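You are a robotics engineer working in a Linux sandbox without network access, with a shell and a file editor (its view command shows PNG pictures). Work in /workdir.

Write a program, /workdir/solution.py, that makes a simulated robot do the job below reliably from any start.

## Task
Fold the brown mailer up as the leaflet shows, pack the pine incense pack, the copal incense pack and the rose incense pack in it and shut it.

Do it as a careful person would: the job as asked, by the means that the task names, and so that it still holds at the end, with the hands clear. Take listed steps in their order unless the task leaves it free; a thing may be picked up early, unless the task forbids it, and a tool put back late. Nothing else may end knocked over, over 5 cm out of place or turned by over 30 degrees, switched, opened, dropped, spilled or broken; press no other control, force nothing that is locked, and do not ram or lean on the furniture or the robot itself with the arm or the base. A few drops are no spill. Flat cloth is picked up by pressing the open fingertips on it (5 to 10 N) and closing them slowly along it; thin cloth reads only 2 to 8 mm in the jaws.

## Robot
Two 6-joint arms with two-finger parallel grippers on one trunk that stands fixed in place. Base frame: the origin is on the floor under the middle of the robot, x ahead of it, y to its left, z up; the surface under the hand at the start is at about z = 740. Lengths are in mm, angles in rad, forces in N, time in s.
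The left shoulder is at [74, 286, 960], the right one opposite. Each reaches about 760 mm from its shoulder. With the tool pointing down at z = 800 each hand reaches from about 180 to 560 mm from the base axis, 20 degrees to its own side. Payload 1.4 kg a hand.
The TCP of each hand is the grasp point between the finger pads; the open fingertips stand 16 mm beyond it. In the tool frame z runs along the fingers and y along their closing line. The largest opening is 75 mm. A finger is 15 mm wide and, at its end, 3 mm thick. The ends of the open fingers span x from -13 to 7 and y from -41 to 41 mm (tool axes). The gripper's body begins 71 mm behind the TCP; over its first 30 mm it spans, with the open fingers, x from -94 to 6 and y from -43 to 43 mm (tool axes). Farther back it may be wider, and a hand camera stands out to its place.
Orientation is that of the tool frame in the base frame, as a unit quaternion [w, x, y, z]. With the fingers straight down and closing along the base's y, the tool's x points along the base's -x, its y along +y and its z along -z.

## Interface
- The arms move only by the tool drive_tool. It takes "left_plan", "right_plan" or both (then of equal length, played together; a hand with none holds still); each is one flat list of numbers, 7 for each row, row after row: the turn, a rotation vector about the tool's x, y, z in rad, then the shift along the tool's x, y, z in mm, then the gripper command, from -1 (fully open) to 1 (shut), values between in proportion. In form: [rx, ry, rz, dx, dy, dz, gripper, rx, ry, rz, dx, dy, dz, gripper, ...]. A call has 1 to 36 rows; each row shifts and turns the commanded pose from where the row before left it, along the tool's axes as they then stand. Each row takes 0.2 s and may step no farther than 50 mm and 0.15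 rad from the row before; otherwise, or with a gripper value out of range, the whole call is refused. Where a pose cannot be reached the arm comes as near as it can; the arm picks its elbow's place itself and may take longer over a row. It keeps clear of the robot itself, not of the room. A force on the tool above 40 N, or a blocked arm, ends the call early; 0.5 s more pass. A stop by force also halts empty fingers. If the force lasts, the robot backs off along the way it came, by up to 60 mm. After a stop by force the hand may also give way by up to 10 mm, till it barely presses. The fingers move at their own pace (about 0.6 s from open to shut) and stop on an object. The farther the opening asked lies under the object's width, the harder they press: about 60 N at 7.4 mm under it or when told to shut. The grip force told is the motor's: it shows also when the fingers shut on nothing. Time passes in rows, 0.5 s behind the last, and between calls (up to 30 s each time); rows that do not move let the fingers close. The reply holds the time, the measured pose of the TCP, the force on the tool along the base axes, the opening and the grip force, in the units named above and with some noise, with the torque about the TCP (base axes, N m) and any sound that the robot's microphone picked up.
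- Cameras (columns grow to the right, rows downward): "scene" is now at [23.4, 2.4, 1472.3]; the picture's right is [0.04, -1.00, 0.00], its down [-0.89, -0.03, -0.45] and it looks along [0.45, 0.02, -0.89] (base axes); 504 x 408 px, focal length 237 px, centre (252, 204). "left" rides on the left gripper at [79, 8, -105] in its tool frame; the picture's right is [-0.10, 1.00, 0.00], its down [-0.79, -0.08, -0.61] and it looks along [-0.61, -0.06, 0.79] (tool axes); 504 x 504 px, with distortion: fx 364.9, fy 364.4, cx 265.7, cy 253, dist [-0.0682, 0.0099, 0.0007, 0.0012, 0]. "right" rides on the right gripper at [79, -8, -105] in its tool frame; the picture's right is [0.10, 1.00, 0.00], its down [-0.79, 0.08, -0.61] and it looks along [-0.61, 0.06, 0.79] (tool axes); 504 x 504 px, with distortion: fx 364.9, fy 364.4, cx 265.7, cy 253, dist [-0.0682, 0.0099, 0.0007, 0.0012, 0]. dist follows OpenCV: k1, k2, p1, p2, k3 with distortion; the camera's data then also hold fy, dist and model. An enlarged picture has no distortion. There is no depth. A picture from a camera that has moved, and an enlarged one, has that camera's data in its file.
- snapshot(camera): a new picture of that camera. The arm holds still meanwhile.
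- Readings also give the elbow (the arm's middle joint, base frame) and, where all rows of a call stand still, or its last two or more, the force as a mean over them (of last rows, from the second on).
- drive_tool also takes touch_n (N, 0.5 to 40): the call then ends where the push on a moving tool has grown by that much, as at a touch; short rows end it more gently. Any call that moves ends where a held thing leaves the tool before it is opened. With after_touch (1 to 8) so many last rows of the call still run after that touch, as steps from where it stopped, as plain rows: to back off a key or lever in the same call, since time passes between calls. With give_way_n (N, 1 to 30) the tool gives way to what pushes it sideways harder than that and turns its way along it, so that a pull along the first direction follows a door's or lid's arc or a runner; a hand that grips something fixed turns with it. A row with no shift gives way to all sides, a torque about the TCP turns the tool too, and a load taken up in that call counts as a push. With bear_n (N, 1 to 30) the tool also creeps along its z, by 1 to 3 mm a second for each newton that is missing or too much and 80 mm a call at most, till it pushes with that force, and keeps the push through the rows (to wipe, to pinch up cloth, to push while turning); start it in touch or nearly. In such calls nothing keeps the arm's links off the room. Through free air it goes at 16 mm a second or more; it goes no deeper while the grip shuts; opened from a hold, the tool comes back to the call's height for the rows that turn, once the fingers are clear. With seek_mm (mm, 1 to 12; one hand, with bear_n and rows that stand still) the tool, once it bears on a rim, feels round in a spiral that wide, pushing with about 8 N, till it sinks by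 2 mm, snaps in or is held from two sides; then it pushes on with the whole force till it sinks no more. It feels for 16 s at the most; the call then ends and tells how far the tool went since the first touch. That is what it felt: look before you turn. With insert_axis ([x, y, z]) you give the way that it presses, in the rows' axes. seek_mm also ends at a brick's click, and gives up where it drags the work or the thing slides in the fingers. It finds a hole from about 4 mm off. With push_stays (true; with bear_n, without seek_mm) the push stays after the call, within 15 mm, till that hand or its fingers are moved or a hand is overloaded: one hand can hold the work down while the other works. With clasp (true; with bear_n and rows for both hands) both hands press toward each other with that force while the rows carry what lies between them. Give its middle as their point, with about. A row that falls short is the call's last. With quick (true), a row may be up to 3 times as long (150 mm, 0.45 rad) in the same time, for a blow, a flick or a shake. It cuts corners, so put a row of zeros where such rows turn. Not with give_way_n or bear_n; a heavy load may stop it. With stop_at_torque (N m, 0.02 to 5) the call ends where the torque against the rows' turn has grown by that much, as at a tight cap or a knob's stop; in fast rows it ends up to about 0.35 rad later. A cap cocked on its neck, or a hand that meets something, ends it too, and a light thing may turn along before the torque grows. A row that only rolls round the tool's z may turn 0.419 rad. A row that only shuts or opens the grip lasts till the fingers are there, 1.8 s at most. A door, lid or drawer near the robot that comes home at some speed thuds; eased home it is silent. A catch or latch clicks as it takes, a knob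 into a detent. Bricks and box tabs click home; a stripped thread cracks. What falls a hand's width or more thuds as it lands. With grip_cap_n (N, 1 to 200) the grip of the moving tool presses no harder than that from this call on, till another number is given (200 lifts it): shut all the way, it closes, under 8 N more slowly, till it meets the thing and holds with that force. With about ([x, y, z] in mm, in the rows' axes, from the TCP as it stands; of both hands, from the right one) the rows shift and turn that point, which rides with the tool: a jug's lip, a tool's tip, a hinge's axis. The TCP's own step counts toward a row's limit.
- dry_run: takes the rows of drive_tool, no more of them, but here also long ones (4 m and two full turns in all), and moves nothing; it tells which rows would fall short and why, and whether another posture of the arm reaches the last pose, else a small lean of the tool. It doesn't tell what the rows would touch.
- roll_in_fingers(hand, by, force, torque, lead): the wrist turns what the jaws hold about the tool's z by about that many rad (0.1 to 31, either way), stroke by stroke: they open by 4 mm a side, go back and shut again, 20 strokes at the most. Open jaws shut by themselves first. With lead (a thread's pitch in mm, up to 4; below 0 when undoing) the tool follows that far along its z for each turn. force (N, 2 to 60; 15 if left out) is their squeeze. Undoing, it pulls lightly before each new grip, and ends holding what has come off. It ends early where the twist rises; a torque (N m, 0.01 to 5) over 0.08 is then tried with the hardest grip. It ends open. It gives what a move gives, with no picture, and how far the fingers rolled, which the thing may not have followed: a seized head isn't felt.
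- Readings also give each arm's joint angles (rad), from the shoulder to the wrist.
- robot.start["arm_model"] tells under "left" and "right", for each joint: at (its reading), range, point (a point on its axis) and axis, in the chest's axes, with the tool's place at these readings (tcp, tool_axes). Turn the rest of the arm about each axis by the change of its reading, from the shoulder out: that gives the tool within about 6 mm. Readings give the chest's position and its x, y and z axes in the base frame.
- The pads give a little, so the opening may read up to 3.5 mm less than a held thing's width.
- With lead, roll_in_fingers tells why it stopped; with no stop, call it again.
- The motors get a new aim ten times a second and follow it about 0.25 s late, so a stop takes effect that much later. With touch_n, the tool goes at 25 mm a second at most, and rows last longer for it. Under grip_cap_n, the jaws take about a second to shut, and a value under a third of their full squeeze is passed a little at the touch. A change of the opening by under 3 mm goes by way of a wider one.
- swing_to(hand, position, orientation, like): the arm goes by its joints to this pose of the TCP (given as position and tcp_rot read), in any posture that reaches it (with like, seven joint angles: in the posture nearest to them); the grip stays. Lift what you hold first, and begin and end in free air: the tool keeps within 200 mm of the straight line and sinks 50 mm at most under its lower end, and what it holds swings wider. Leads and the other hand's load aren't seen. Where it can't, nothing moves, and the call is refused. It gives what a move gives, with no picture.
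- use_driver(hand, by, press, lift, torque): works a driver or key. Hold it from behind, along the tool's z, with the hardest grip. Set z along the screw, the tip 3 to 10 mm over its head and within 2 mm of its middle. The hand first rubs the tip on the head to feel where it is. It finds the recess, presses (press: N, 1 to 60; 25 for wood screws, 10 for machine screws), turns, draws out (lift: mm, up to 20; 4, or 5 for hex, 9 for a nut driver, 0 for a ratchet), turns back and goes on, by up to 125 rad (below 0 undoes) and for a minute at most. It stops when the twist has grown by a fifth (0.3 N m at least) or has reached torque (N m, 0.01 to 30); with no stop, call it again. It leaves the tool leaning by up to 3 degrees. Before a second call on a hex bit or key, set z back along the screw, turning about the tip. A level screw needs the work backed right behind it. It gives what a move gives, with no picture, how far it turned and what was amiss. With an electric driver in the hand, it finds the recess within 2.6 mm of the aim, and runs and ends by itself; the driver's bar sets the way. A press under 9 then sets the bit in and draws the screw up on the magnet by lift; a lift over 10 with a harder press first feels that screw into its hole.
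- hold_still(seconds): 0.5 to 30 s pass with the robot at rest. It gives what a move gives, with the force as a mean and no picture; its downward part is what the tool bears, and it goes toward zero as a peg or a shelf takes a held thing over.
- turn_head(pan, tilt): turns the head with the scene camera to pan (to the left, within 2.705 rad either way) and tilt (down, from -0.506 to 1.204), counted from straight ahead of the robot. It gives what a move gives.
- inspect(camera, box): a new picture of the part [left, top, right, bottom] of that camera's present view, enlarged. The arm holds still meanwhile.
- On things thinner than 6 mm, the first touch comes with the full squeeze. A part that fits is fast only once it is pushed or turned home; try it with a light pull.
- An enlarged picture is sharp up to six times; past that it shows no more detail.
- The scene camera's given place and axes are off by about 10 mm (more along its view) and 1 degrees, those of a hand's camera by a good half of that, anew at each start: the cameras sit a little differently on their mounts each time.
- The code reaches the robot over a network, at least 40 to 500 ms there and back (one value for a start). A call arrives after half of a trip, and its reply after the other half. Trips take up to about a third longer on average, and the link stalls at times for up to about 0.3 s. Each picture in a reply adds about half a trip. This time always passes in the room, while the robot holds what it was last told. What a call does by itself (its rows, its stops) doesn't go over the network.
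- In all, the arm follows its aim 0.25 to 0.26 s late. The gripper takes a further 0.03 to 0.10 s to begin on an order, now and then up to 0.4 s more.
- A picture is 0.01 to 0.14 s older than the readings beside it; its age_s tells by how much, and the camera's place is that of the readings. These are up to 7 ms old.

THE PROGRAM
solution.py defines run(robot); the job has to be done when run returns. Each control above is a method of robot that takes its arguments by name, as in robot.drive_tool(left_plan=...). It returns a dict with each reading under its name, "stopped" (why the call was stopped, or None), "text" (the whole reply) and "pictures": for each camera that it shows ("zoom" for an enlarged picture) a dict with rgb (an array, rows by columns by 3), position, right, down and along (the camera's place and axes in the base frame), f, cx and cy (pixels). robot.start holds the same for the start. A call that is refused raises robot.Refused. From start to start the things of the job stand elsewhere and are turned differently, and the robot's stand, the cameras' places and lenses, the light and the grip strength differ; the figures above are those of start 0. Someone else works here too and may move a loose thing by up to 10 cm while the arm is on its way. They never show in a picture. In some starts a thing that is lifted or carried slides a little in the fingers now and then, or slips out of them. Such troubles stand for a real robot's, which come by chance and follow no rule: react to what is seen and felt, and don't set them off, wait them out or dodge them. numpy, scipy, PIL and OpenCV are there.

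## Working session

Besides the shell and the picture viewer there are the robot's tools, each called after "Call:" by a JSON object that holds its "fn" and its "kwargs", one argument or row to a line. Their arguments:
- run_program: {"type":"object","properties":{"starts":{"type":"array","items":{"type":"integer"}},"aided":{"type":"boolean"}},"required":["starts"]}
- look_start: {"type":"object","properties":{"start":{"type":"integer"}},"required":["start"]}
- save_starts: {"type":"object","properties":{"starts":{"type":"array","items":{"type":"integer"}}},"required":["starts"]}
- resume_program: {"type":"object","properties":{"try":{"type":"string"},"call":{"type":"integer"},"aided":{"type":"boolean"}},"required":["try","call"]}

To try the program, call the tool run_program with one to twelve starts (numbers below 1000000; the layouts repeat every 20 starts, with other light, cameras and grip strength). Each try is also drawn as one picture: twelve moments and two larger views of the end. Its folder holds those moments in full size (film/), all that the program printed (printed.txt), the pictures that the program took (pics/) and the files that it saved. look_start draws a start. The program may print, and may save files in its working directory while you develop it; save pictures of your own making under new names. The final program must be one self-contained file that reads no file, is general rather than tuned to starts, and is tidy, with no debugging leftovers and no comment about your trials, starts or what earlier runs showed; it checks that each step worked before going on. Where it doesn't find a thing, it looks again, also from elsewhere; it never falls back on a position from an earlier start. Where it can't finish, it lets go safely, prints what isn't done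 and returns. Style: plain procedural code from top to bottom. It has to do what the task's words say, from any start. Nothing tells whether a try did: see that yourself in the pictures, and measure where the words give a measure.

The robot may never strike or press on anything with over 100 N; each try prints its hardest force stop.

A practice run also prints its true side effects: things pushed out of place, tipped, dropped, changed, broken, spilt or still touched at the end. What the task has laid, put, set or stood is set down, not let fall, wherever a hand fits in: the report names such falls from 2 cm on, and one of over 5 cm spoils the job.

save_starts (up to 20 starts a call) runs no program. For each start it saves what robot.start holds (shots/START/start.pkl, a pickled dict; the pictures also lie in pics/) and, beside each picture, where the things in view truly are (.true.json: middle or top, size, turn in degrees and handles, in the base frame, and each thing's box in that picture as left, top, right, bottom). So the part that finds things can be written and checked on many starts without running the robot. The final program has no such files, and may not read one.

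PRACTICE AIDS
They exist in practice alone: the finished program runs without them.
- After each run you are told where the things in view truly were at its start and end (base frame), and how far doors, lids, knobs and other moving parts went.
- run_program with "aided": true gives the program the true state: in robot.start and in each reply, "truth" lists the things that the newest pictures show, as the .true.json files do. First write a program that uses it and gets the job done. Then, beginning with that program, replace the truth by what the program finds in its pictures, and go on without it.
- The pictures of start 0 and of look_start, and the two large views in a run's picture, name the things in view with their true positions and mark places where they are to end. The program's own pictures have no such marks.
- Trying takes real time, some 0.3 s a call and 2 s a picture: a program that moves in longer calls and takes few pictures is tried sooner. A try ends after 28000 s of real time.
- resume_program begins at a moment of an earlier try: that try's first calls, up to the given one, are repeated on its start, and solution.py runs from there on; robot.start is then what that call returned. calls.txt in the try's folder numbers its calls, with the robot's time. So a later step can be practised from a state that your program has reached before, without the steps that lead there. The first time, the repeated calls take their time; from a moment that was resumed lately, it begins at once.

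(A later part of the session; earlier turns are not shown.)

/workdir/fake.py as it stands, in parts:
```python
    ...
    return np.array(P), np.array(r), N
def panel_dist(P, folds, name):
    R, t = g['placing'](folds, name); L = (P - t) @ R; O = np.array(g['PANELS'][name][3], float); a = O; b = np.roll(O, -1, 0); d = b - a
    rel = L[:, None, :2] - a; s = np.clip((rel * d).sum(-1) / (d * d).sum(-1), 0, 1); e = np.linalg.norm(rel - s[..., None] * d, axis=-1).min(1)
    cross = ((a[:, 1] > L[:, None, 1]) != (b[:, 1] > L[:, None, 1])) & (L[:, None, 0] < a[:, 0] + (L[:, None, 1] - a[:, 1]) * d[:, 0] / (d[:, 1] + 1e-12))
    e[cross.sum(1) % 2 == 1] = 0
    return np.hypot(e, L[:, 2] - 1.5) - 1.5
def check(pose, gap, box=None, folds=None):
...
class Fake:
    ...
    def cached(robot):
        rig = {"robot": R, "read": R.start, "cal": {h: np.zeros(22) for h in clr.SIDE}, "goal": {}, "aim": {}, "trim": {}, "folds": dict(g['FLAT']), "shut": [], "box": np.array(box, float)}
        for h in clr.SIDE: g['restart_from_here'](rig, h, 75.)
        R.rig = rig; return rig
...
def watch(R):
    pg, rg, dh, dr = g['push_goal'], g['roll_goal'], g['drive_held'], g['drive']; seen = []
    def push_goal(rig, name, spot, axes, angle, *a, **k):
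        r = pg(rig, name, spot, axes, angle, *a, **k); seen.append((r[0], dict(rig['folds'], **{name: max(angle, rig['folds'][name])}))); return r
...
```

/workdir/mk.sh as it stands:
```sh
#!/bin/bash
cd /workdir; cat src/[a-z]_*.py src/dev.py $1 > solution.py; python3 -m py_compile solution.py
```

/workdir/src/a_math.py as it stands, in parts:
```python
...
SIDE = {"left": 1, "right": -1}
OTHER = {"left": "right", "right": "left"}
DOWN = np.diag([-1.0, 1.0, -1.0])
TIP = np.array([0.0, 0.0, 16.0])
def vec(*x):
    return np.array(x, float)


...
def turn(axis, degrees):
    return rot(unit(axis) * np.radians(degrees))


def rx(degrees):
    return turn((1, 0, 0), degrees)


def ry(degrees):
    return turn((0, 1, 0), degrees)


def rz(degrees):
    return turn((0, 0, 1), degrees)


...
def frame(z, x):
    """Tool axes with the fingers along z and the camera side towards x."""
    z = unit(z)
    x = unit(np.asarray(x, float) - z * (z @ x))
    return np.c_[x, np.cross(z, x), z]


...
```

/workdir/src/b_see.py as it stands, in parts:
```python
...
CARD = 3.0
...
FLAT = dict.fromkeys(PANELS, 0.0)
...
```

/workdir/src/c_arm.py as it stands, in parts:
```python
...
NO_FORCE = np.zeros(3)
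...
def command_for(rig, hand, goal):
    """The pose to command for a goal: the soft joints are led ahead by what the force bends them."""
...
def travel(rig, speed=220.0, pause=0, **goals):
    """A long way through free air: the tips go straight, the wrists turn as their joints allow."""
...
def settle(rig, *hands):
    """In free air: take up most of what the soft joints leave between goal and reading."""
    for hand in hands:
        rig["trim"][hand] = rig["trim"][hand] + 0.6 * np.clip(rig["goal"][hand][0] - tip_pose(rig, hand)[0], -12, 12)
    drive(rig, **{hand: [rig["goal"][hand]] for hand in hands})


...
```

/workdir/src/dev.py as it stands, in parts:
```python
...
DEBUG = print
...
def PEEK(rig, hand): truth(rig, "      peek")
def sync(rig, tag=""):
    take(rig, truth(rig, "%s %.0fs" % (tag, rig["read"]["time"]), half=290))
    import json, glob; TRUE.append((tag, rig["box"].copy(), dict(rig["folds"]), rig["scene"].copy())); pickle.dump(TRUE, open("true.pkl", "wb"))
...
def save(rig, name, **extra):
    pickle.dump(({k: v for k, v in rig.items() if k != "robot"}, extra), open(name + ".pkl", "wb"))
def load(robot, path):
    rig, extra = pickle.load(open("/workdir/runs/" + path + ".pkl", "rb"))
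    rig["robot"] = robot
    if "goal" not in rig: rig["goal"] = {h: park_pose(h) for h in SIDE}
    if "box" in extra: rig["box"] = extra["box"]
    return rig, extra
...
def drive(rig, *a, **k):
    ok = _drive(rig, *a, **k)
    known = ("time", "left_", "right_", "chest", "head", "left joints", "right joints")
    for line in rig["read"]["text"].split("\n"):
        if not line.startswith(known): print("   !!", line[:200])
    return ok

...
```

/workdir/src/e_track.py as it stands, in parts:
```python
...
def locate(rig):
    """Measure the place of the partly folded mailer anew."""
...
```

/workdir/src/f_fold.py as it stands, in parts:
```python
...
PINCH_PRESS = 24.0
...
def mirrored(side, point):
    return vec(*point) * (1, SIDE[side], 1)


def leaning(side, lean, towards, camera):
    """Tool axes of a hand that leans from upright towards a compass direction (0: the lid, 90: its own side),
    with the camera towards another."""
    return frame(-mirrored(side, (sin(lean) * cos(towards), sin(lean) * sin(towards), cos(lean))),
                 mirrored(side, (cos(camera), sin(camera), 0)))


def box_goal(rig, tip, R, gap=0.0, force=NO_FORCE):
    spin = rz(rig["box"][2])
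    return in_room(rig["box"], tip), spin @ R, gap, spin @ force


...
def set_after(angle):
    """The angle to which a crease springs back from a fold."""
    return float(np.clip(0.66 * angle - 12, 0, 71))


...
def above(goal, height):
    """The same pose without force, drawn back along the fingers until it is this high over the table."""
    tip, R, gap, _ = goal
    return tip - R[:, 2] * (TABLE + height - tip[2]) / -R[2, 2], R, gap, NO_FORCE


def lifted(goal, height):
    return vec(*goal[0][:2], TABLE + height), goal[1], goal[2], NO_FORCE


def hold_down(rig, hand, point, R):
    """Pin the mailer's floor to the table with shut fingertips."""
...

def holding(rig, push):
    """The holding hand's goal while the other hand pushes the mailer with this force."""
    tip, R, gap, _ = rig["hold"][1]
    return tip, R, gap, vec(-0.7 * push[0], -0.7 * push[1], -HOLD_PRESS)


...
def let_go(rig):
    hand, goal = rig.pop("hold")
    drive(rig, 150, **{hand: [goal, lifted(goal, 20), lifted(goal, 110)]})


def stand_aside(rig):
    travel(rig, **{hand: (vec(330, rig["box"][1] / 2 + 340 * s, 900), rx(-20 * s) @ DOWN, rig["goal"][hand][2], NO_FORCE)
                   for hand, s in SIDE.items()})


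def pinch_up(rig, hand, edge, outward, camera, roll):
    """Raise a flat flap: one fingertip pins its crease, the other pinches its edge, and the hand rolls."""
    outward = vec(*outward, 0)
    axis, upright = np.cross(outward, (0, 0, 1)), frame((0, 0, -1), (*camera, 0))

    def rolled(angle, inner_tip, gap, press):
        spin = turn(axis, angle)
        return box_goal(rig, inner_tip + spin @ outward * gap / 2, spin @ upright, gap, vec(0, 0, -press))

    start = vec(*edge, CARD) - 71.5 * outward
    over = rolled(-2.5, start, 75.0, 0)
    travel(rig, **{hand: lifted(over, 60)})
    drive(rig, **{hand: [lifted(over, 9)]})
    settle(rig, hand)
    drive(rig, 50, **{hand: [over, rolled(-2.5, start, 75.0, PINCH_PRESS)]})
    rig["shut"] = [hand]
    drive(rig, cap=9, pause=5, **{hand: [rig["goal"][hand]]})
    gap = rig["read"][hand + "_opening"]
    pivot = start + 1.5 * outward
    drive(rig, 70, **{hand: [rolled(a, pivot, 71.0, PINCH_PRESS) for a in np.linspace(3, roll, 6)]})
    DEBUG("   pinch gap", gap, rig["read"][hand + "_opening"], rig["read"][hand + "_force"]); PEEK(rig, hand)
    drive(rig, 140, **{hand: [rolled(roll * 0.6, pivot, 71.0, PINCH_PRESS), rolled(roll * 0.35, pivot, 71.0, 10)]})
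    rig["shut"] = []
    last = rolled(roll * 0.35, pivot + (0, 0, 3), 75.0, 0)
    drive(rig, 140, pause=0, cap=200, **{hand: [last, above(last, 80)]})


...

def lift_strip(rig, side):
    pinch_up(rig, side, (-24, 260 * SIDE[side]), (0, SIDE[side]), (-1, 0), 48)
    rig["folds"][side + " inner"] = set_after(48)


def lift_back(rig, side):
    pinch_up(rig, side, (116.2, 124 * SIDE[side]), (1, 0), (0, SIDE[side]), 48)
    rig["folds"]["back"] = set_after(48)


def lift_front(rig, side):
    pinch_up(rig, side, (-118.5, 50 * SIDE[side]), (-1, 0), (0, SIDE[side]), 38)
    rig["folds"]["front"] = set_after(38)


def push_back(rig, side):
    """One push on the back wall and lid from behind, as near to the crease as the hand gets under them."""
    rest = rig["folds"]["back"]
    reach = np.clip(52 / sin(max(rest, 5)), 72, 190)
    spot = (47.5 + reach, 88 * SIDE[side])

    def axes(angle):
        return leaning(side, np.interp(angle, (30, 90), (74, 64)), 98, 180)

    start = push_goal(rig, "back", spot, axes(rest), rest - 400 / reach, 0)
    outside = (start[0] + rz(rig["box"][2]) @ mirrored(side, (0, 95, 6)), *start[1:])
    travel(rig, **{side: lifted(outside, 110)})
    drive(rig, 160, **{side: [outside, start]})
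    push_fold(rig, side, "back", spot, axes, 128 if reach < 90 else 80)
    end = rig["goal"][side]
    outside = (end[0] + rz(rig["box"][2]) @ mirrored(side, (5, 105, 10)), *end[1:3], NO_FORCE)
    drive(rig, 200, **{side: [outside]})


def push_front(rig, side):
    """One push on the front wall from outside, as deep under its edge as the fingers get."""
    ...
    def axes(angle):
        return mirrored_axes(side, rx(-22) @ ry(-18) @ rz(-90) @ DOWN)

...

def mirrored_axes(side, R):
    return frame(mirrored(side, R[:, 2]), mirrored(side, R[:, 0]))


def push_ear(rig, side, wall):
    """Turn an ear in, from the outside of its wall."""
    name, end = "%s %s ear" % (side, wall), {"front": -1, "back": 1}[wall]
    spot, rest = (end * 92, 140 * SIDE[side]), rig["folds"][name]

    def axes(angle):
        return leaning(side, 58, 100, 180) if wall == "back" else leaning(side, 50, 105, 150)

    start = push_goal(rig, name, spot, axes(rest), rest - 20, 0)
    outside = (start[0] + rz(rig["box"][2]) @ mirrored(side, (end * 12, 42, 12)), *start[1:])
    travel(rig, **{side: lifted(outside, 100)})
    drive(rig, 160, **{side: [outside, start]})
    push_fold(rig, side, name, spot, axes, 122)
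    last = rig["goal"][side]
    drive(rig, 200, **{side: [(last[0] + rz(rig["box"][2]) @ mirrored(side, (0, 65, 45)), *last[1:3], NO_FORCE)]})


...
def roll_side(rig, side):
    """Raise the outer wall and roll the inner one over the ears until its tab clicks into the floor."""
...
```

Call:
{"fn": "run_program", "kwargs": {
  "starts": [3,4],
  "aided": true
}}

```text
start 3: the program ran to its end; ended at 29 s after 19 calls; force stops 0; side effects: none; picture: runs/033_start3/film.png
truly, at the start (base frame, mm): brown mailer middle [362.0, -10.0, 741.0], turned -93.0 degrees; pine incense pack middle [450.0, 313.0, 748.0], turned -72.0 degrees; brown mailer inside top [366.0, -10.0, 743.0], turned -93.0 degrees; copal incense pack middle [530.0, -226.0, 748.0], turned -79.0 degrees; rose incense pack middle [392.0, -311.0, 748.0], turned -89.0 degrees; brown mailer right inner wall middle [352.0, -236.0, 741.0], turned to -0.0 degrees (shut 90.0, open 0.0); brown mailer right wall top middle [353.0, -198.0, 741.0], turned to -0.0 degrees (shut 90.0, open 0.0); brown mailer right outer wall middle [355.0, -159.0, 741.0], turned to -0.0 degrees (shut 90.0, open 0.0); brown mailer right back ear middle [437.0, -145.0, 741.0], turned to 0.0 degrees (shut 90.0, open 0.0); brown mailer right front ear middle [275.0, -137.0, 741.0], turned to -0.0 degrees (shut 90.0, open 0.0); brown mailer right lid wing middle [519.0, -145.0, 741.0], turned to 0.0 degrees (shut 90.0, open 0.0); mould wall middle [377.0, -455.0, 763.0], turned -90.0 degrees; blue t-shirt middle [489.0, 640.0, 742.0], its own corners (two of the hem, then the upper outer ends) [[229.0, 822.0, 742.0], [229.0, 458.0, 743.0], [616.0, 365.0, 743.0], [616.0, 915.0, 743.0]], the middle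 of its top edge [713.0, 640.0, 742.0], 100% lying open; mould wall middle [346.0, -455.0, 763.0], turned -90.0 degrees; mould wall middle [408.0, -455.0, 763.0], turned -90.0 degrees; mould wall middle [315.0, -455.0, 763.0], turned -90.0 degrees
truly, at the end (base frame, mm): brown mailer middle [367.0, -12.0, 743.0], turned -92.0 degrees; pine incense pack middle [450.0, 313.0, 748.0], turned -72.0 degrees; brown mailer inside top [371.0, -12.0, 744.0], turned -92.0 degrees; copal incense pack middle [530.0, -226.0, 748.0], turned -79.0 degrees; rose incense pack middle [392.0, -311.0, 748.0], turned -89.0 degrees; mould wall middle [315.0, -455.0, 763.0], turned -90.0 degrees; mould wall middle [346.0, -455.0, 763.0], turned -90.0 degrees; mould wall middle [377.0, -455.0, 763.0], turned -90.0 degrees; mould wall middle [408.0, -455.0, 763.0], turned -90.0 degrees; brown mailer right inner wall middle [357.0, -237.0, 743.0], turned to -0.0 degrees (shut 90.0, open 0.0); brown mailer left inner wall middle [376.0, 214.0, 743.0], turned to -0.1 degrees (shut 90.0, open 0.0); parts rack middle [420.0, -455.0, 749.0], turned -90.0 degrees; rammer middle [446.0, -455.0, 771.0], turned -90.0 degrees; brown mailer right wall top middle [359.0, -199.0, 743.0], turned to 0.2 degrees (shut 90.0, open 0.0); brown mailer left wall top middle [375.0, 176.0, 743.0], turned to -0.1 degrees (shut 90.0, open 0.0); rammer middle [486.0, -455.0, 771.0], turned -90.0 degrees
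truly, parts that move: brown mailer right inner wall turns from 90 (shut) to 0 (open) degrees: -0 at the start, -0 to -0 on the way, -0 at the end; brown mailer right wall top turns from 90 (shut) to 0 (open) degrees: -0 at the start, -0 to 0.2 on the way, 0.2 at the end; brown mailer right outer wall turns from 90 (shut) to 0 (open) degrees: -0 at the start, -0 to 0.2 on the way, 0 at the end; brown mailer right back ear turns from 90 (shut) to 0 (open) degrees: 0 at the start, 0 to 5.4 on the way, 0.4 at the end; brown mailer right front ear turns from 90 (shut) to 0 (open) degrees: -0 at the start, -0 to 0.6 on the way, 0.6 at the end; brown mailer right lid wing turns from 90 (shut) to 0 (open) degrees: 0 at the start, 0 to 0 on the way, -0 at the end; brown mailer left inner wall turns from 90 (shut) to 0 (open) degrees: -0 at the start, -0.1 to -0 on the way, -0.1 at the end; brown mailer left wall top turns from 90 (shut) to 0 (open) degrees: -0 at the start, -0.1 to -0 on the way, -0.1 at the end
over [  45.6 -123.1   11.2] [ 120.6 -123.4    8.4] 75.1 [3.3, 0.9, 0.4]  |  | 362 -10 741 yaw -93 tilt 0
press [  43.7 -124.6    0.7] [ 118.5 -124.9   -2.4] 74.8 [1.3, 1.0, 24.7]  |  | 362 -10 742 yaw -93 tilt 0
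shut [  46.  -124.8    0.6] [ 116.4 -125.    -2.3] 70.5 [1.1, 0.5, 23.9]  |  | 363 -11 742 yaw -92 tilt 0
roll 4 [  42.9 -125.5    0.2] [ 113.  -125.6    3.8] 70.2 [3.8, 1.1, 22.2]  | B=6.1 Rbe=0.9 | 363 -11 742 yaw -92 tilt 0
roll 10 [  42.5 -126.     0.7] [ 111.6 -126.    11.5] 69.9 [5.0, 2.3, 24.3]  | B=11.8 Rbe=5.4 | 363 -11 742 yaw -92 tilt 0
roll 20 [  49.1 -126.8    1.7] [  66.2 -126.6    6.5] 17.8 [-4.4, 1.9, 24.7]  | B=1.6 | 365 -11 742 yaw -92 tilt 0
end 28s |  | 367 -12 743 yaw -92 tilt 2

start 4: the program ran to its end; ended at 29 s after 21 calls; force stops 0; side effects: none; picture: runs/033_start4/film.png
truly, at the start (base frame, mm): brown mailer middle [353.0, -4.0, 741.0], turned -89.0 degrees; pine incense pack middle [460.0, 311.0, 748.0], turned -107.0 degrees; brown mailer inside top [357.0, -3.0, 743.0], turned -89.0 degrees; copal incense pack middle [556.0, -210.0, 748.0], turned -102.0 degrees; rose incense pack middle [509.0, -299.0, 748.0], turned 102.0 degrees; mould wall middle [315.0, -455.0, 763.0], turned -90.0 degrees; mould wall middle [346.0, -455.0, 763.0], turned -90.0 degrees; mould wall middle [377.0, -455.0, 763.0], turned -90.0 degrees; mould wall middle [408.0, -455.0, 763.0], turned -90.0 degrees; rammer middle [446.0, -455.0, 771.0], turned -90.0 degrees; parts rack middle [420.0, -455.0, 749.0], turned -90.0 degrees; rammer middle [486.0, -455.0, 771.0], turned -90.0 degrees; brown mailer left front ear middle [270.0, 126.0, 741.0], turned to -0.0 degrees (shut 90.0, open 0.0); brown mailer front wall middle [271.0, -5.0, 741.0], turned to -0.0 degrees (shut 90.0, open 0.0); rammer middle [526.0, -455.0, 771.0], turned -90.0 degrees; brown mailer left outer wall middle [351.0, 145.0, 741.0], turned to -0.0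 degrees (shut 90.0, open 0.0)
truly, at the end (base frame, mm): brown mailer middle [353.0, -3.0, 746.0], turned -89.0 degrees; pine incense pack middle [460.0, 311.0, 748.0], turned -107.0 degrees; brown mailer inside top [357.0, -3.0, 747.0], turned -89.0 degrees; copal incense pack middle [556.0, -210.0, 748.0], turned -102.0 degrees; rose incense pack middle [509.0, -299.0, 748.0], turned 102.0 degrees; mould wall middle [315.0, -455.0, 763.0], turned -90.0 degrees; mould wall middle [346.0, -455.0, 763.0], turned -90.0 degrees; mould wall middle [377.0, -455.0, 763.0], turned -90.0 degrees; mould wall middle [408.0, -455.0, 763.0], turned -90.0 degrees; brown mailer left inner wall middle [349.0, 223.0, 746.0], turned to -0.0 degrees (shut 90.0, open 0.0); brown mailer right inner wall middle [357.0, -229.0, 747.0], turned to -0.0 degrees (shut 90.0, open 0.0); rammer middle [446.0, -455.0, 771.0], turned -90.0 degrees; parts rack middle [420.0, -455.0, 749.0], turned -90.0 degrees; brown mailer left wall top middle [350.0, 185.0, 746.0], turned to -0.0 degrees (shut 90.0, open 0.0); brown mailer right wall top middle [357.0, -191.0, 746.0], turned to 0.2 degrees (shut 90.0, open 0.0); rammer middle [486.0, -455.0, 771.0], turned -90.0 degrees
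truly, parts that move: brown mailer left front ear turns from 90 (shut) to 0 (open) degrees: -0 at the start, -0 to -0 on the way, -0 at the end; brown mailer front wall turns from 90 (shut) to 0 (open) degrees: -0 at the start, -0 to 0.1 on the way, 0.1 at the end; brown mailer left outer wall turns from 90 (shut) to 0 (open) degrees: -0 at the start, -0 to -0 on the way, -0 at the end; brown mailer left inner wall turns from 90 (shut) to 0 (open) degrees: -0 at the start, -0 to -0 on the way, -0 at the end; brown mailer right inner wall turns from 90 (shut) to 0 (open) degrees: -0 at the start, -0 to -0 on the way, -0 at the end; brown mailer left wall top turns from 90 (shut) to 0 (open) degrees: -0 at the start, -0 to -0 on the way, -0 at the end; brown mailer right wall top turns from 90 (shut) to 0 (open) degrees: -0 at the start, -0 to 0.2 on the way, 0.2 at the end; brown mailer right back ear turns from 90 (shut) to 0 (open) degrees: 0 at the start, 0 to 8.4 on the way, 0.1 at the end
over [  44.7 -123.8   11.5] [ 119.7 -124.1    8.5] 75.0 [0.9, -0.1, 1.1]  |  | 353 -4 741 yaw -89 tilt 0
press [  43.  -123.8    0.2] [ 117.5 -124.2   -3.2] 74.6 [-3.2, -0.9, 22.9]  |  | 353 -4 742 yaw -89 tilt 0
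shut [  46.4 -123.6   -0. ] [ 115.2 -123.9   -3.2] 68.9 [1.7, 1.4, 23.3]  |  | 354 -4 742 yaw -89 tilt 0
roll 4 [  43.5 -123.2   -0.5] [ 112.  -123.6    2.5] 68.6 [5.3, 1.8, 23.3]  | B=5.4 Rbe=1.9 | 354 -4 742 yaw -89 tilt 0
roll 10 [  42.7 -123.6   -0.3] [ 110.4 -123.8    9.7] 68.4 [4.5, 1.3, 24.1]  | B=11.0 Rbe=6.1 | 354 -4 742 yaw -89 tilt 0
roll 20 [  41.4 -123.8   -0.2] [ 106.  -124.1   20.9] 68.0 [2.9, 1.6, 23.8]  | B=20.9 Rbe=8.4 | 354 -4 742 yaw -89 tilt 0
roll 32 [  43.7 -126.3   -0.5] [  84.3 -125.7   22.3] 46.6 [1.2, 0.1, 23.7]  | B=5.5 | 353 -4 742 yaw -89 tilt 1
end 29s |  | 353 -3 746 yaw -89 tilt 6
```

```bash
cd /workdir; ls runs/033_start4/pics | grep png; python3 - <<'EOF'
from PIL import Image
import glob
fs=sorted(glob.glob('runs/033_start4/pics/0*_right.png'))[1:]
ims=[Image.open(f).crop((120,150,420,370)).resize((450,330),Image.LANCZOS) for f in fs]
W=Image.new('RGB',(1350,990))
for i,m in enumerate(ims): W.paste(m,((i%3)*450,(i//3)*330))
W.save('pics/a.png')
EOF
```

```text
000_left.png
000_right.png
000_scene.png
006_right.png
008_right.png
011_right.png
013_right.png
015_right.png
017_right.png
020_right.png
025_zoom.png
```

View /workdir/pics/a.png

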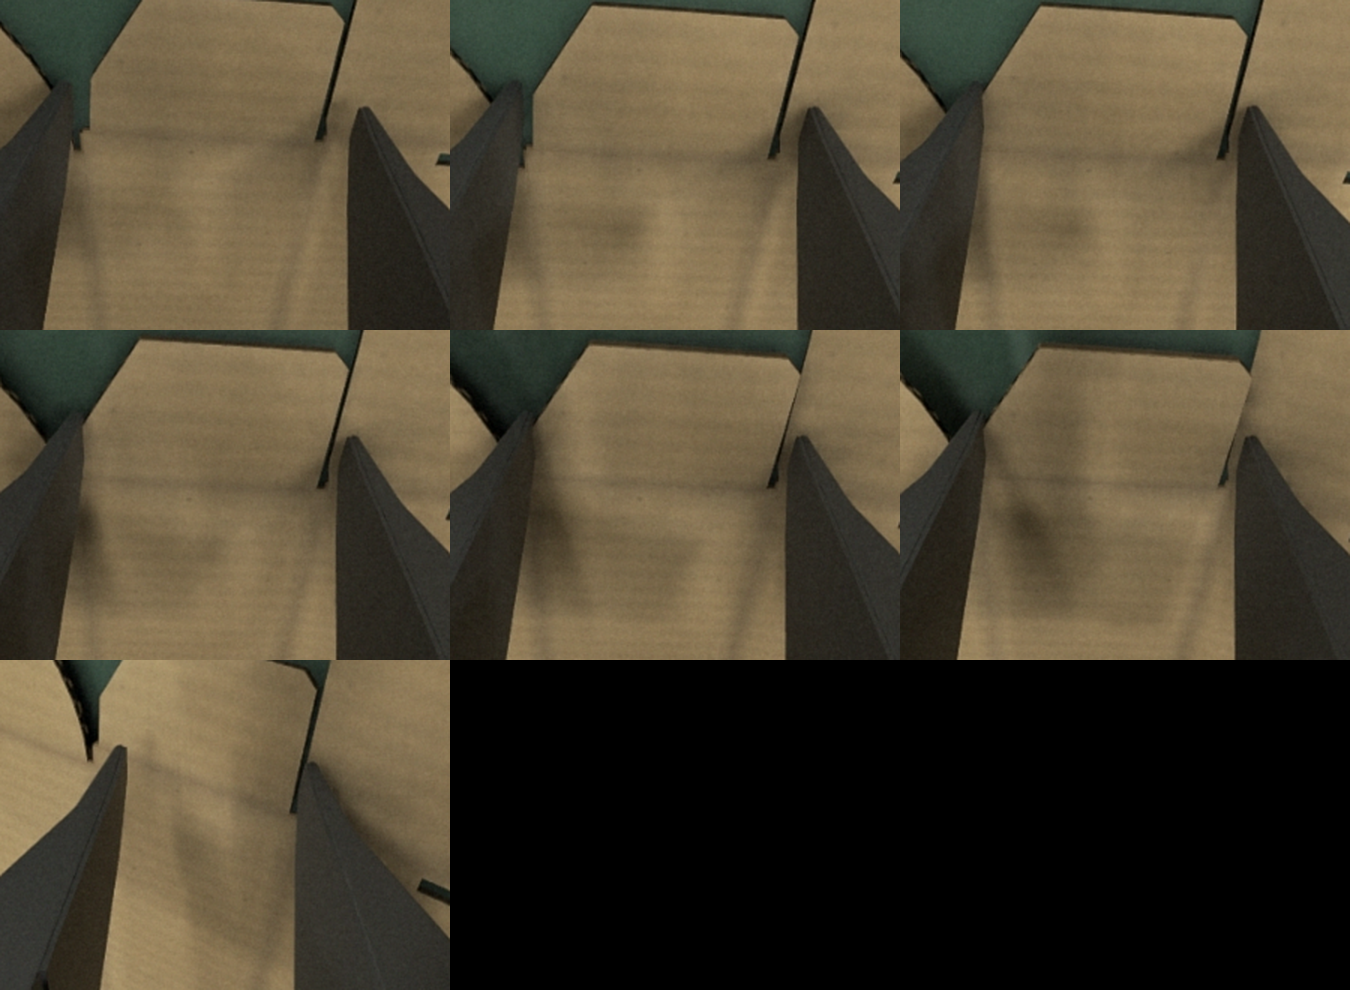

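```bash
cd /workdir
python3 - <<'EOF'
s=open('src/f_fold.py').read()
a=s.index('def pinch_up'); b=s.index('def push_goal')
s=s[:a]+'''def pinch_up(rig, sides, edge, outward, camera, roll):
    """Raise a flat flap: one fingertip pins its crease, the other pinches its edge, and the hand rolls."""
    out = vec(*outward, 0)

    def rolled(side, angle, gap, press, rise=0):
        spin = turn(np.cross(out, (0, 0, 1)), angle)
        inner = vec(*edge, CARD + rise) - out * (71.5 if angle < 0 else 70)
        return box_goal(rig, mirrored(side, inner + spin @ out * gap / 2),
                        mirrored_axes(side, spin @ frame((0, 0, -1), (*camera, 0))), gap, vec(0, 0, -press))

    over = {side: rolled(side, -2.5, 75.0, 0) for side in sides}
    travel(rig, **{side: lifted(over[side], 60) for side in sides})
    drive(rig, **{side: [lifted(over[side], 9)] for side in sides})
    settle(rig, *sides)
    drive(rig, 70, **{side: [over[side], rolled(side, -2.5, 75.0, PINCH_PRESS)] for side in sides})
    rig["shut"] = sides
    drive(rig, cap=14, **{side: [rig["goal"][side]] for side in sides})
    gaps = [rig["read"][side + "_opening"] for side in sides]
    drive(rig, 55, **{side: [rolled(side, a, 70.0, PINCH_PRESS) for a in np.linspace(1, roll, 6)] for side in sides})
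    DEBUG("   pinch gaps", gaps, [rig["read"][side + "_opening"] for side in sides]); PEEK(rig, sides[0])
    rest = set_after(roll)
    drive(rig, 140, **{side: [rolled(side, (roll + rest) / 2, 70.0, PINCH_PRESS), rolled(side, rest, 70.0, 10)] for side in sides})
    rig["shut"] = []
    last = {side: rolled(side, rest, 75.0, 0, 3) for side in sides}
    drive(rig, 140, cap=200, **{side: [last[side], above(last[side], 90)] for side in sides})
    return rest


'''+s[b:]
a=s.index('def lift_strip'); b=s.index('def push_back')
s=s[:a]+'''def lift_strip(rig, side):
    rig["folds"][side + " inner"] = pinch_up(rig, [side], (-24, 260), (0, 1), (-1, 0), 48)


def lift_back(rig):
    rig["folds"]["back"] = pinch_up(rig, list(SIDE), (116.2, 124), (1, 0), (0, 1), 56)


def lift_front(rig):
    rig["folds"]["front"] = pinch_up(rig, list(SIDE), (-116.2, 122), (-1, 0), (0, 1), 42)


'''+s[b:]
a=s.index('def mirrored_axes'); b=s.index('def push_ear')
m=s[a:b]; s=s[:a]+s[b:]
s=s.replace('def leaning(',m+'def leaning(')
s=s.replace('''def holding(rig, push):''','''def lean_holder(rig, R):
    """Roll the holding hand on its fingertips."""
    hand, goal = rig["hold"]
    rig["hold"] = hand, (goal[0], rz(rig["box"][2]) @ R, *goal[2:])
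    drive(rig, 100, **{hand: [holding(rig, NO_FORCE)]})


def holding(rig, push):''')
s=s.replace("np.interp(angle, (30, 90), (74, 64)), 98, 180)","np.interp(angle, (30, 90), (79, 64)), 95, 180)")
open('src/f_fold.py','w').write(s)
EOF
cat > e.py <<'EOF'
def main(robot):
    rig = cached(robot)
    def check(tag, loc=True):
        stand_aside(rig); sync(rig, tag)
        if loc: locate(rig)
    stand_aside(rig)
    lift_strip(rig, "right"); stand_aside(rig)
    lift_back(rig); check("liftB", False)
    if rig["folds"]["back"] < 12: return
    hold_down(rig, "left", (-8, 0), leaning("left", 24, 150, 75))
    for k in range(3):
        if rig["folds"]["back"] > 35: lean_holder(rig, leaning("left", 44, 163, 75))
        if rig["folds"]["back"] < 64: push_back(rig, "right"); sync(rig, "pushB")
    let_go(rig); check("B")
    if rig["folds"]["back"] < 55: return
    lift_front(rig); check("liftF")
    if rig["folds"]["front"] < 7: return
    hold_down(rig, "left", (22, 35), leaning("left", 30, 105, 95))
    for _ in range(3):
        if rig["folds"]["front"] < 64: push_front(rig, "right"); sync(rig, "pushF")
    let_go(rig); check("F")
    if rig["folds"]["front"] < 55: return
    hold_down(rig, "left", (0, 35), leaning("left", 28, 95, 95))
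    push_ear(rig, "right", "back"); sync(rig, "earB")
    push_ear(rig, "right", "front"); sync(rig, "earF"); save(rig, "ears")
    roll_side(rig, "right"); let_go(rig); check("side")
EOF
./mk.sh e.py; python3 fake.py 358 0 0
```

```text
  ?? pinch_up:843 lift_back:895 main:1077 | ltable 16 finger45 @15/16; rtable 16 finger45 @15/16
  ?? push_back:914 main:1082 | rtable 16 rail @4/5; rpanel -1 finger52/right wing @4/5
  ?? push_fold:871 push_back:915 main:1082 | rpanel -1 finger59/right wing @0/11
  ?? push_fold:884 push_back:915 main:1082 | rpanel -1 finger52/right wing @5/6
  ?? push_back:918 main:1082 | rpanel -0 finger45/right wing @0/3
  ?? lean_holder:802 main:1081 | lplate -4 j5* @2/3
  ?? push_back:914 main:1082 | rpanel -1 finger80/right wing @4/5
  ?? push_fold:871 push_back:915 main:1082 | lplate 3 j5* @16/17; lpanel -14 j5/tuck @16/17; rpanel -2 rail/right wing @10/17
  ?? push_fold:884 push_back:915 main:1082 | lplate -4 j5* @4/5; rpanel -4 rail/right wing @3/5
  ?? push_back:918 main:1082 | rpanel 1 finger45/right wing @0/3
  ?? lean_holder:802 main:1081 | lplate -4 j5* @0/1
  ?? travel:557 pinch_up:836 lift_front:899 | arms -13 j5-j5 @12/13
  ?? pinch_up:837 lift_front:899 main:1085 | arms -13 j5-j5 @1/3
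  ?? pinch_up:838 lift_front:899 main:1085 | arms -13 j5-j5 @0/1
  ?? pinch_up:839 lift_front:899 main:1085 | arms -13 j5-j5 @0/7
  ?? pinch_up:841 lift_front:899 main:1085 | arms -13 j5-j5 @0/1
  ?? pinch_up:843 lift_front:899 main:1085 | arms -10 j5-j5 @0/11
  ?? pinch_up:846 lift_front:899 main:1085 | arms 1 j5-j5 @3/4
  ?? pinch_up:849 lift_front:899 main:1085 | arms 0 j5-j5 @1/5
  ?? push_front:933 main:1089 | rplate 1 rail @2/3
  ?? push_front:934 main:1089 | rplate 1 rail @0/1
  ?? push_front:935 main:1089 | rplate 1 rail @0/1
  ?? push_fold:871 push_front:936 main:1089 | rplate 9 rail @0/10
  ?? push_front:939 main:1089 | rplate 6 rail @0/3
  ?? push_fold:871 push_front:936 main:1089 | arms 6 rail-fb @16/17; lpanel -1 finger59/front @16/17
  ?? push_fold:871 push_ear:954 main:1093 | rpanel -1 finger80/right wing @11/12
  ?? push_fold:884 push_ear:954 main:1093 | rpanel -0 finger66/right wing @0/4
  ?? push_ear:953 main:1094 | rplate -8 cam @0/4
  ?? roll_side:985 main:1095 | rpanel -1 finger45/right outer @3/4
  ?? roll_side:987 main:1095 | rpanel -1 finger45/right top @0/4
  ?? roll_side:990 main:1095 | rpanel 2 finger45/right outer @0/7
fake ok, 178 s, 93 calls
```

```bash
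cd /workdir; python3 - <<'EOF'
s=open('src/f_fold.py').read()
s=s.replace("mirrored_axes(side, spin @ frame((0, 0, -1), (*camera, 0))), gap","mirrored_axes(side, spin @ frame((0, -0.1 * (len(sides) - 1), -1), (*camera, 0))), gap")
open('src/f_fold.py','w').write(s)
EOF
./mk.sh e.py
cat > hs.py <<'EOF'
import numpy as np, fake, sys
from fake import g, check
globals().update({k:v for k,v in g.items() if not k.startswith('__') and k not in ('check',)})
def score(box, pt, R, fl, others=(), hand='left', push=(0,0,0)):
    rig={'box':box,'cal':{hand:np.zeros(22)}}
    goal=box_goal(rig,(*pt,6),R,0.,vec(push[0],push[1],-26)); pose=(goal[0]-goal[1]@TIP,goal[1]); h=hand[0]
    c=check({hand:command_for(rig,hand,goal)},{hand:0}); o={'plate':c[h+'plate'][0]-8,'reach':c[h+'reach'][0],'panel':99,'arms':99}
    for i,f in enumerate(fl):
        P={hand:pose}; gp={hand:0}
        if others: P[OTHER[hand]]=(others[i][0]-others[i][1]@TIP,others[i][1]); gp[OTHER[hand]]=others[i][2]
        c=check(P,gp,box,f); o['panel']=min(o['panel'],c[h+'panel'][0]); o['reach']=min(o['reach'],c[h+'reach'][0]); o['table']=c[h+'table'][0]-12
        if others: o['arms']=min(o['arms'],c['arms'][0]-4)
    return o
def search(box, lo, hi, fl, others=(), n=500, **k):
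    rng=np.random.default_rng(0); best=[]
    def ev(x):
        o=score(box,x[:2],leaning('left',*x[2:]),fl,others,**k); return min(o.values()),x,o
    best=sorted([ev(rng.uniform(lo,hi)) for _ in range(n)],key=lambda t:-t[0])[:4]
    for b in best:
        for i in range(120):
            c=ev(np.clip(b[1]+rng.normal(0,1,5)*(np.array(hi)-lo)*0.06*(1-i/130),lo,hi))
            if c[0]>b[0]: b=c
        print('%.0f'%b[0],np.round(b[1]),{k:round(v) for k,v in b[2].items()})
if __name__=='__main__':
    box=vec(358,0,0); f=dict(FLAT,**{'left inner':20,'right inner':20})
    print('B'); search(box,(-22,-25,10,40,-20),(5,35,68,200,200),[dict(f,back=a) for a in (108,118,126)])
    f['back']=71; rig={'box':box,'folds':f}
    print('F'); A=(100,114,126)
    oth=[push_goal(rig,'front',(-118.5,-32),mirrored_axes('right',rx(-22)@ry(-18)@rz(-90)@DOWN),a,0,(23,64)) for a in A]
    search(box,(0,-10,5,0,-20),(30,45,60,170,200),[dict(f,front=a) for a in A],oth)
EOF
python3 hs.py
```

```text
B
-3 [-20.  18.  16.  58. 173.] {'plate': 78, 'reach': 48, 'panel': -3, 'arms': 99, 'table': 29}
-5 [-17.  -0.  41.  68. 152.] {'plate': 98, 'reach': 47, 'panel': -5, 'arms': 99, 'table': 18}
-5 [ -1.  16.  35.  82. 128.] {'plate': 95, 'reach': 56, 'panel': -5, 'arms': 99, 'table': 22}
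-4 [ -8. -22.  14.  87. 174.] {'plate': 62, 'reach': 54, 'panel': -4, 'arms': 99, 'table': 34}
F
1 [ 11.  39.  25. 110. 109.] {'plate': 94, 'reach': 55, 'panel': 1, 'arms': 8, 'table': 32}
2 [ 20.  26.  26. 110. 113.] {'plate': 97, 'reach': 59, 'panel': 2, 'arms': 6, 'table': 31}
0 [  2.  45.  17.  77. 100.] {'plate': 127, 'reach': 57, 'panel': 0, 'arms': 1, 'table': 34}
2 [ 14.  17.  30.  95. 109.] {'plate': 110, 'reach': 62, 'panel': 2, 'arms': 13, 'table': 28}
```

```bash
cd /workdir; python3 - <<'EOF'
s=open('fake.py').read()
s=s.replace("def panel_dist(P, folds, name):","SIGNED = []\ndef panel_dist(P, folds, name):")
s=s.replace("    return np.hypot(e, L[:, 2] - 1.5) - 1.5","    d = np.hypot(e, L[:, 2] - 1.5) - 1.5\n    return np.where((e == 0) & (L[:, 2] < 1.5), L[:, 2] - 3, d) if name in SIGNED else d")
open('fake.py','w').write(s)
s=open('hs.py').read()
a=s.index("    print('B')")
s=s[:a]+'''    fake.SIGNED[:]=['back','lid','tuck','left wing','left back ear','right wing','right back ear']
    for bx in (358,385):
        box=vec(bx,0,0)
        print('B',bx); search(box,(-22,-25,25,80,-20),(5,45,68,220,200),[dict(f,back=a) for a in (126,)],n=300)
'''
open('hs.py','w').write(s)
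EOF
python3 hs.py
```

```text
B 358
-4 [ -2.  24.  57. 201.  96.] {'plate': -4, 'reach': 31, 'panel': -4, 'arms': 99, 'table': -4}
2 [ -9. -22.  59. 205. 114.] {'plate': 3, 'reach': 30, 'panel': 2, 'arms': 99, 'table': 3}
-3 [-11.  -3.  46. 178. 102.] {'plate': -3, 'reach': 48, 'panel': -3, 'arms': 99, 'table': 14}
-3 [  1.  26.  63. 203. 117.] {'plate': -3, 'reach': 25, 'panel': -3, 'arms': 99, 'table': -3}
B 385
8 [ -9. -13.  48. 188.  96.] {'plate': 8, 'reach': 43, 'panel': 8, 'arms': 99, 'table': 13}
6 [ -2.   2.  47. 188.  79.] {'plate': 9, 'reach': 44, 'panel': 6, 'arms': 99, 'table': 7}
6 [ -0.  41.  55. 194. 102.] {'plate': 7, 'reach': 35, 'panel': 6, 'arms': 99, 'table': 7}
9 [-15.  -2.  45. 191.  87.] {'plate': 9, 'reach': 45, 'panel': 9, 'arms': 99, 'table': 11}
```

```bash
cd /workdir; sed -i 's/else leaning(side, 50, 105, 150)/else leaning(side, 50, 103, 135)/' src/f_fold.py
sed -i 's/leaning("left", 24, 150, 75)/leaning("left", 24, 160, 85)/; s/leaning("left", 44, 163, 75)/leaning("left", 33 if abs(rig["box"][0] - 361) < 3 else 41, 182, 92)/; s/(22, 35), leaning("left", 30, 105, 95)/(15, 20), leaning("left", 29, 98, 108)/' e.py; ./mk.sh e.py; python3 fake.py 358 0 0 | cut -c1-150 | grep -v "right wing"; python3 - <<'EOF'
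import pickle,glob
for f in glob.glob('state/cal_*'): r=pickle.load(open(f,'rb'))[0]; print(r['box'].round(1), end=' ')
EOF
```

```text
  ?? pinch_up:843 lift_back:895 main:1077 | lplate 7 j4* @15/16; rplate 7 j4* @15/16; ltable 16 finger45 @15/16; rtable 16 finger45 @15/16
  ?? lean_holder:802 main:1081 | lplate 8 j4* @2/3
  ?? lean_holder:802 main:1081 | lplate 8 j4* @0/1
  ?? push_front:933 main:1089 | rplate 1 rail @2/3
  ?? push_front:934 main:1089 | rplate 1 rail @0/1
  ?? push_front:935 main:1089 | rplate 1 rail @0/1
  ?? push_fold:871 push_front:936 main:1089 | rplate 9 rail @0/10
  ?? push_front:939 main:1089 | rplate 6 rail @0/3
  ?? push_fold:871 push_front:936 main:1089 | lpanel -1 finger52/front @15/17
  ?? push_fold:884 push_front:936 main:1089 | lpanel 3 finger73/front @1/5
  ?? travel:557 push_ear:952 main:1094 | rplate 6 cam @5/6
  ?? push_ear:953 main:1094 | rplate 6 cam @0/4
  ?? roll_side:985 main:1095 | rpanel -1 finger45/right outer @3/4
  ?? roll_side:987 main:1095 | rpanel -1 finger45/right top @0/4
  ?? roll_side:990 main:1095 | rpanel 2 finger45/right outer @0/7
fake ok, 177 s, 93 calls
[358.9   1.2   2.1] [ 322.9 -129.1  -19.8] [371.5  47.   -3.7] [ 321.1 -173.7   13.2] [334.2  67.   25.2] [267.  -74.3 -27.9] [388.4   2.3  -3.3] [321.1  74.8  -7.7] [366.8  10.4  -2.1] [298.7  24.    4.9] [285.5 -93.4   0.4] [ 219.  -113.1    4.9] 
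```

```bash
cd /workdir; sed -i 's/rx(-22) @ ry(-18) @ rz(-90) @ DOWN/rx(-22) @ ry(-14) @ rz(-90) @ DOWN/' src/f_fold.py
sed -i 's/33 if abs(rig\["box"\]\[0\] - 361) < 3 else 41/LEAN/; s/    rig = cached(robot)/    rig = cached(robot); LEAN = 33 if rig["box"][2] > 0 else 41; print(rig["box"], LEAN)/' e.py; ./mk.sh e.py; python3 fake.py 358 0 0 | cut -c1-150 | grep  "plate"
```

```text
  ?? pinch_up:843 lift_back:895 main:1077 | lplate 7 j4* @15/16; rplate 7 j4* @15/16; ltable 16 finger45 @15/16; rtable 16 finger45 @15/16
  ?? lean_holder:802 main:1081 | lplate 8 j4* @2/3
  ?? push_fold:884 push_back:915 main:1082 | lplate 8 j4* @4/5; rpanel -4 rail/right wing @3/5
  ?? lean_holder:802 main:1081 | lplate 8 j4* @0/1
  ?? push_front:933 main:1089 | rplate 7 rail @2/3
  ?? push_front:934 main:1089 | rplate 7 rail @0/1
  ?? push_front:935 main:1089 | rplate 7 rail @0/1
  ?? travel:557 push_ear:952 main:1094 | rplate 6 cam @5/6
  ?? push_ear:953 main:1094 | rplate 6 cam @0/4
```

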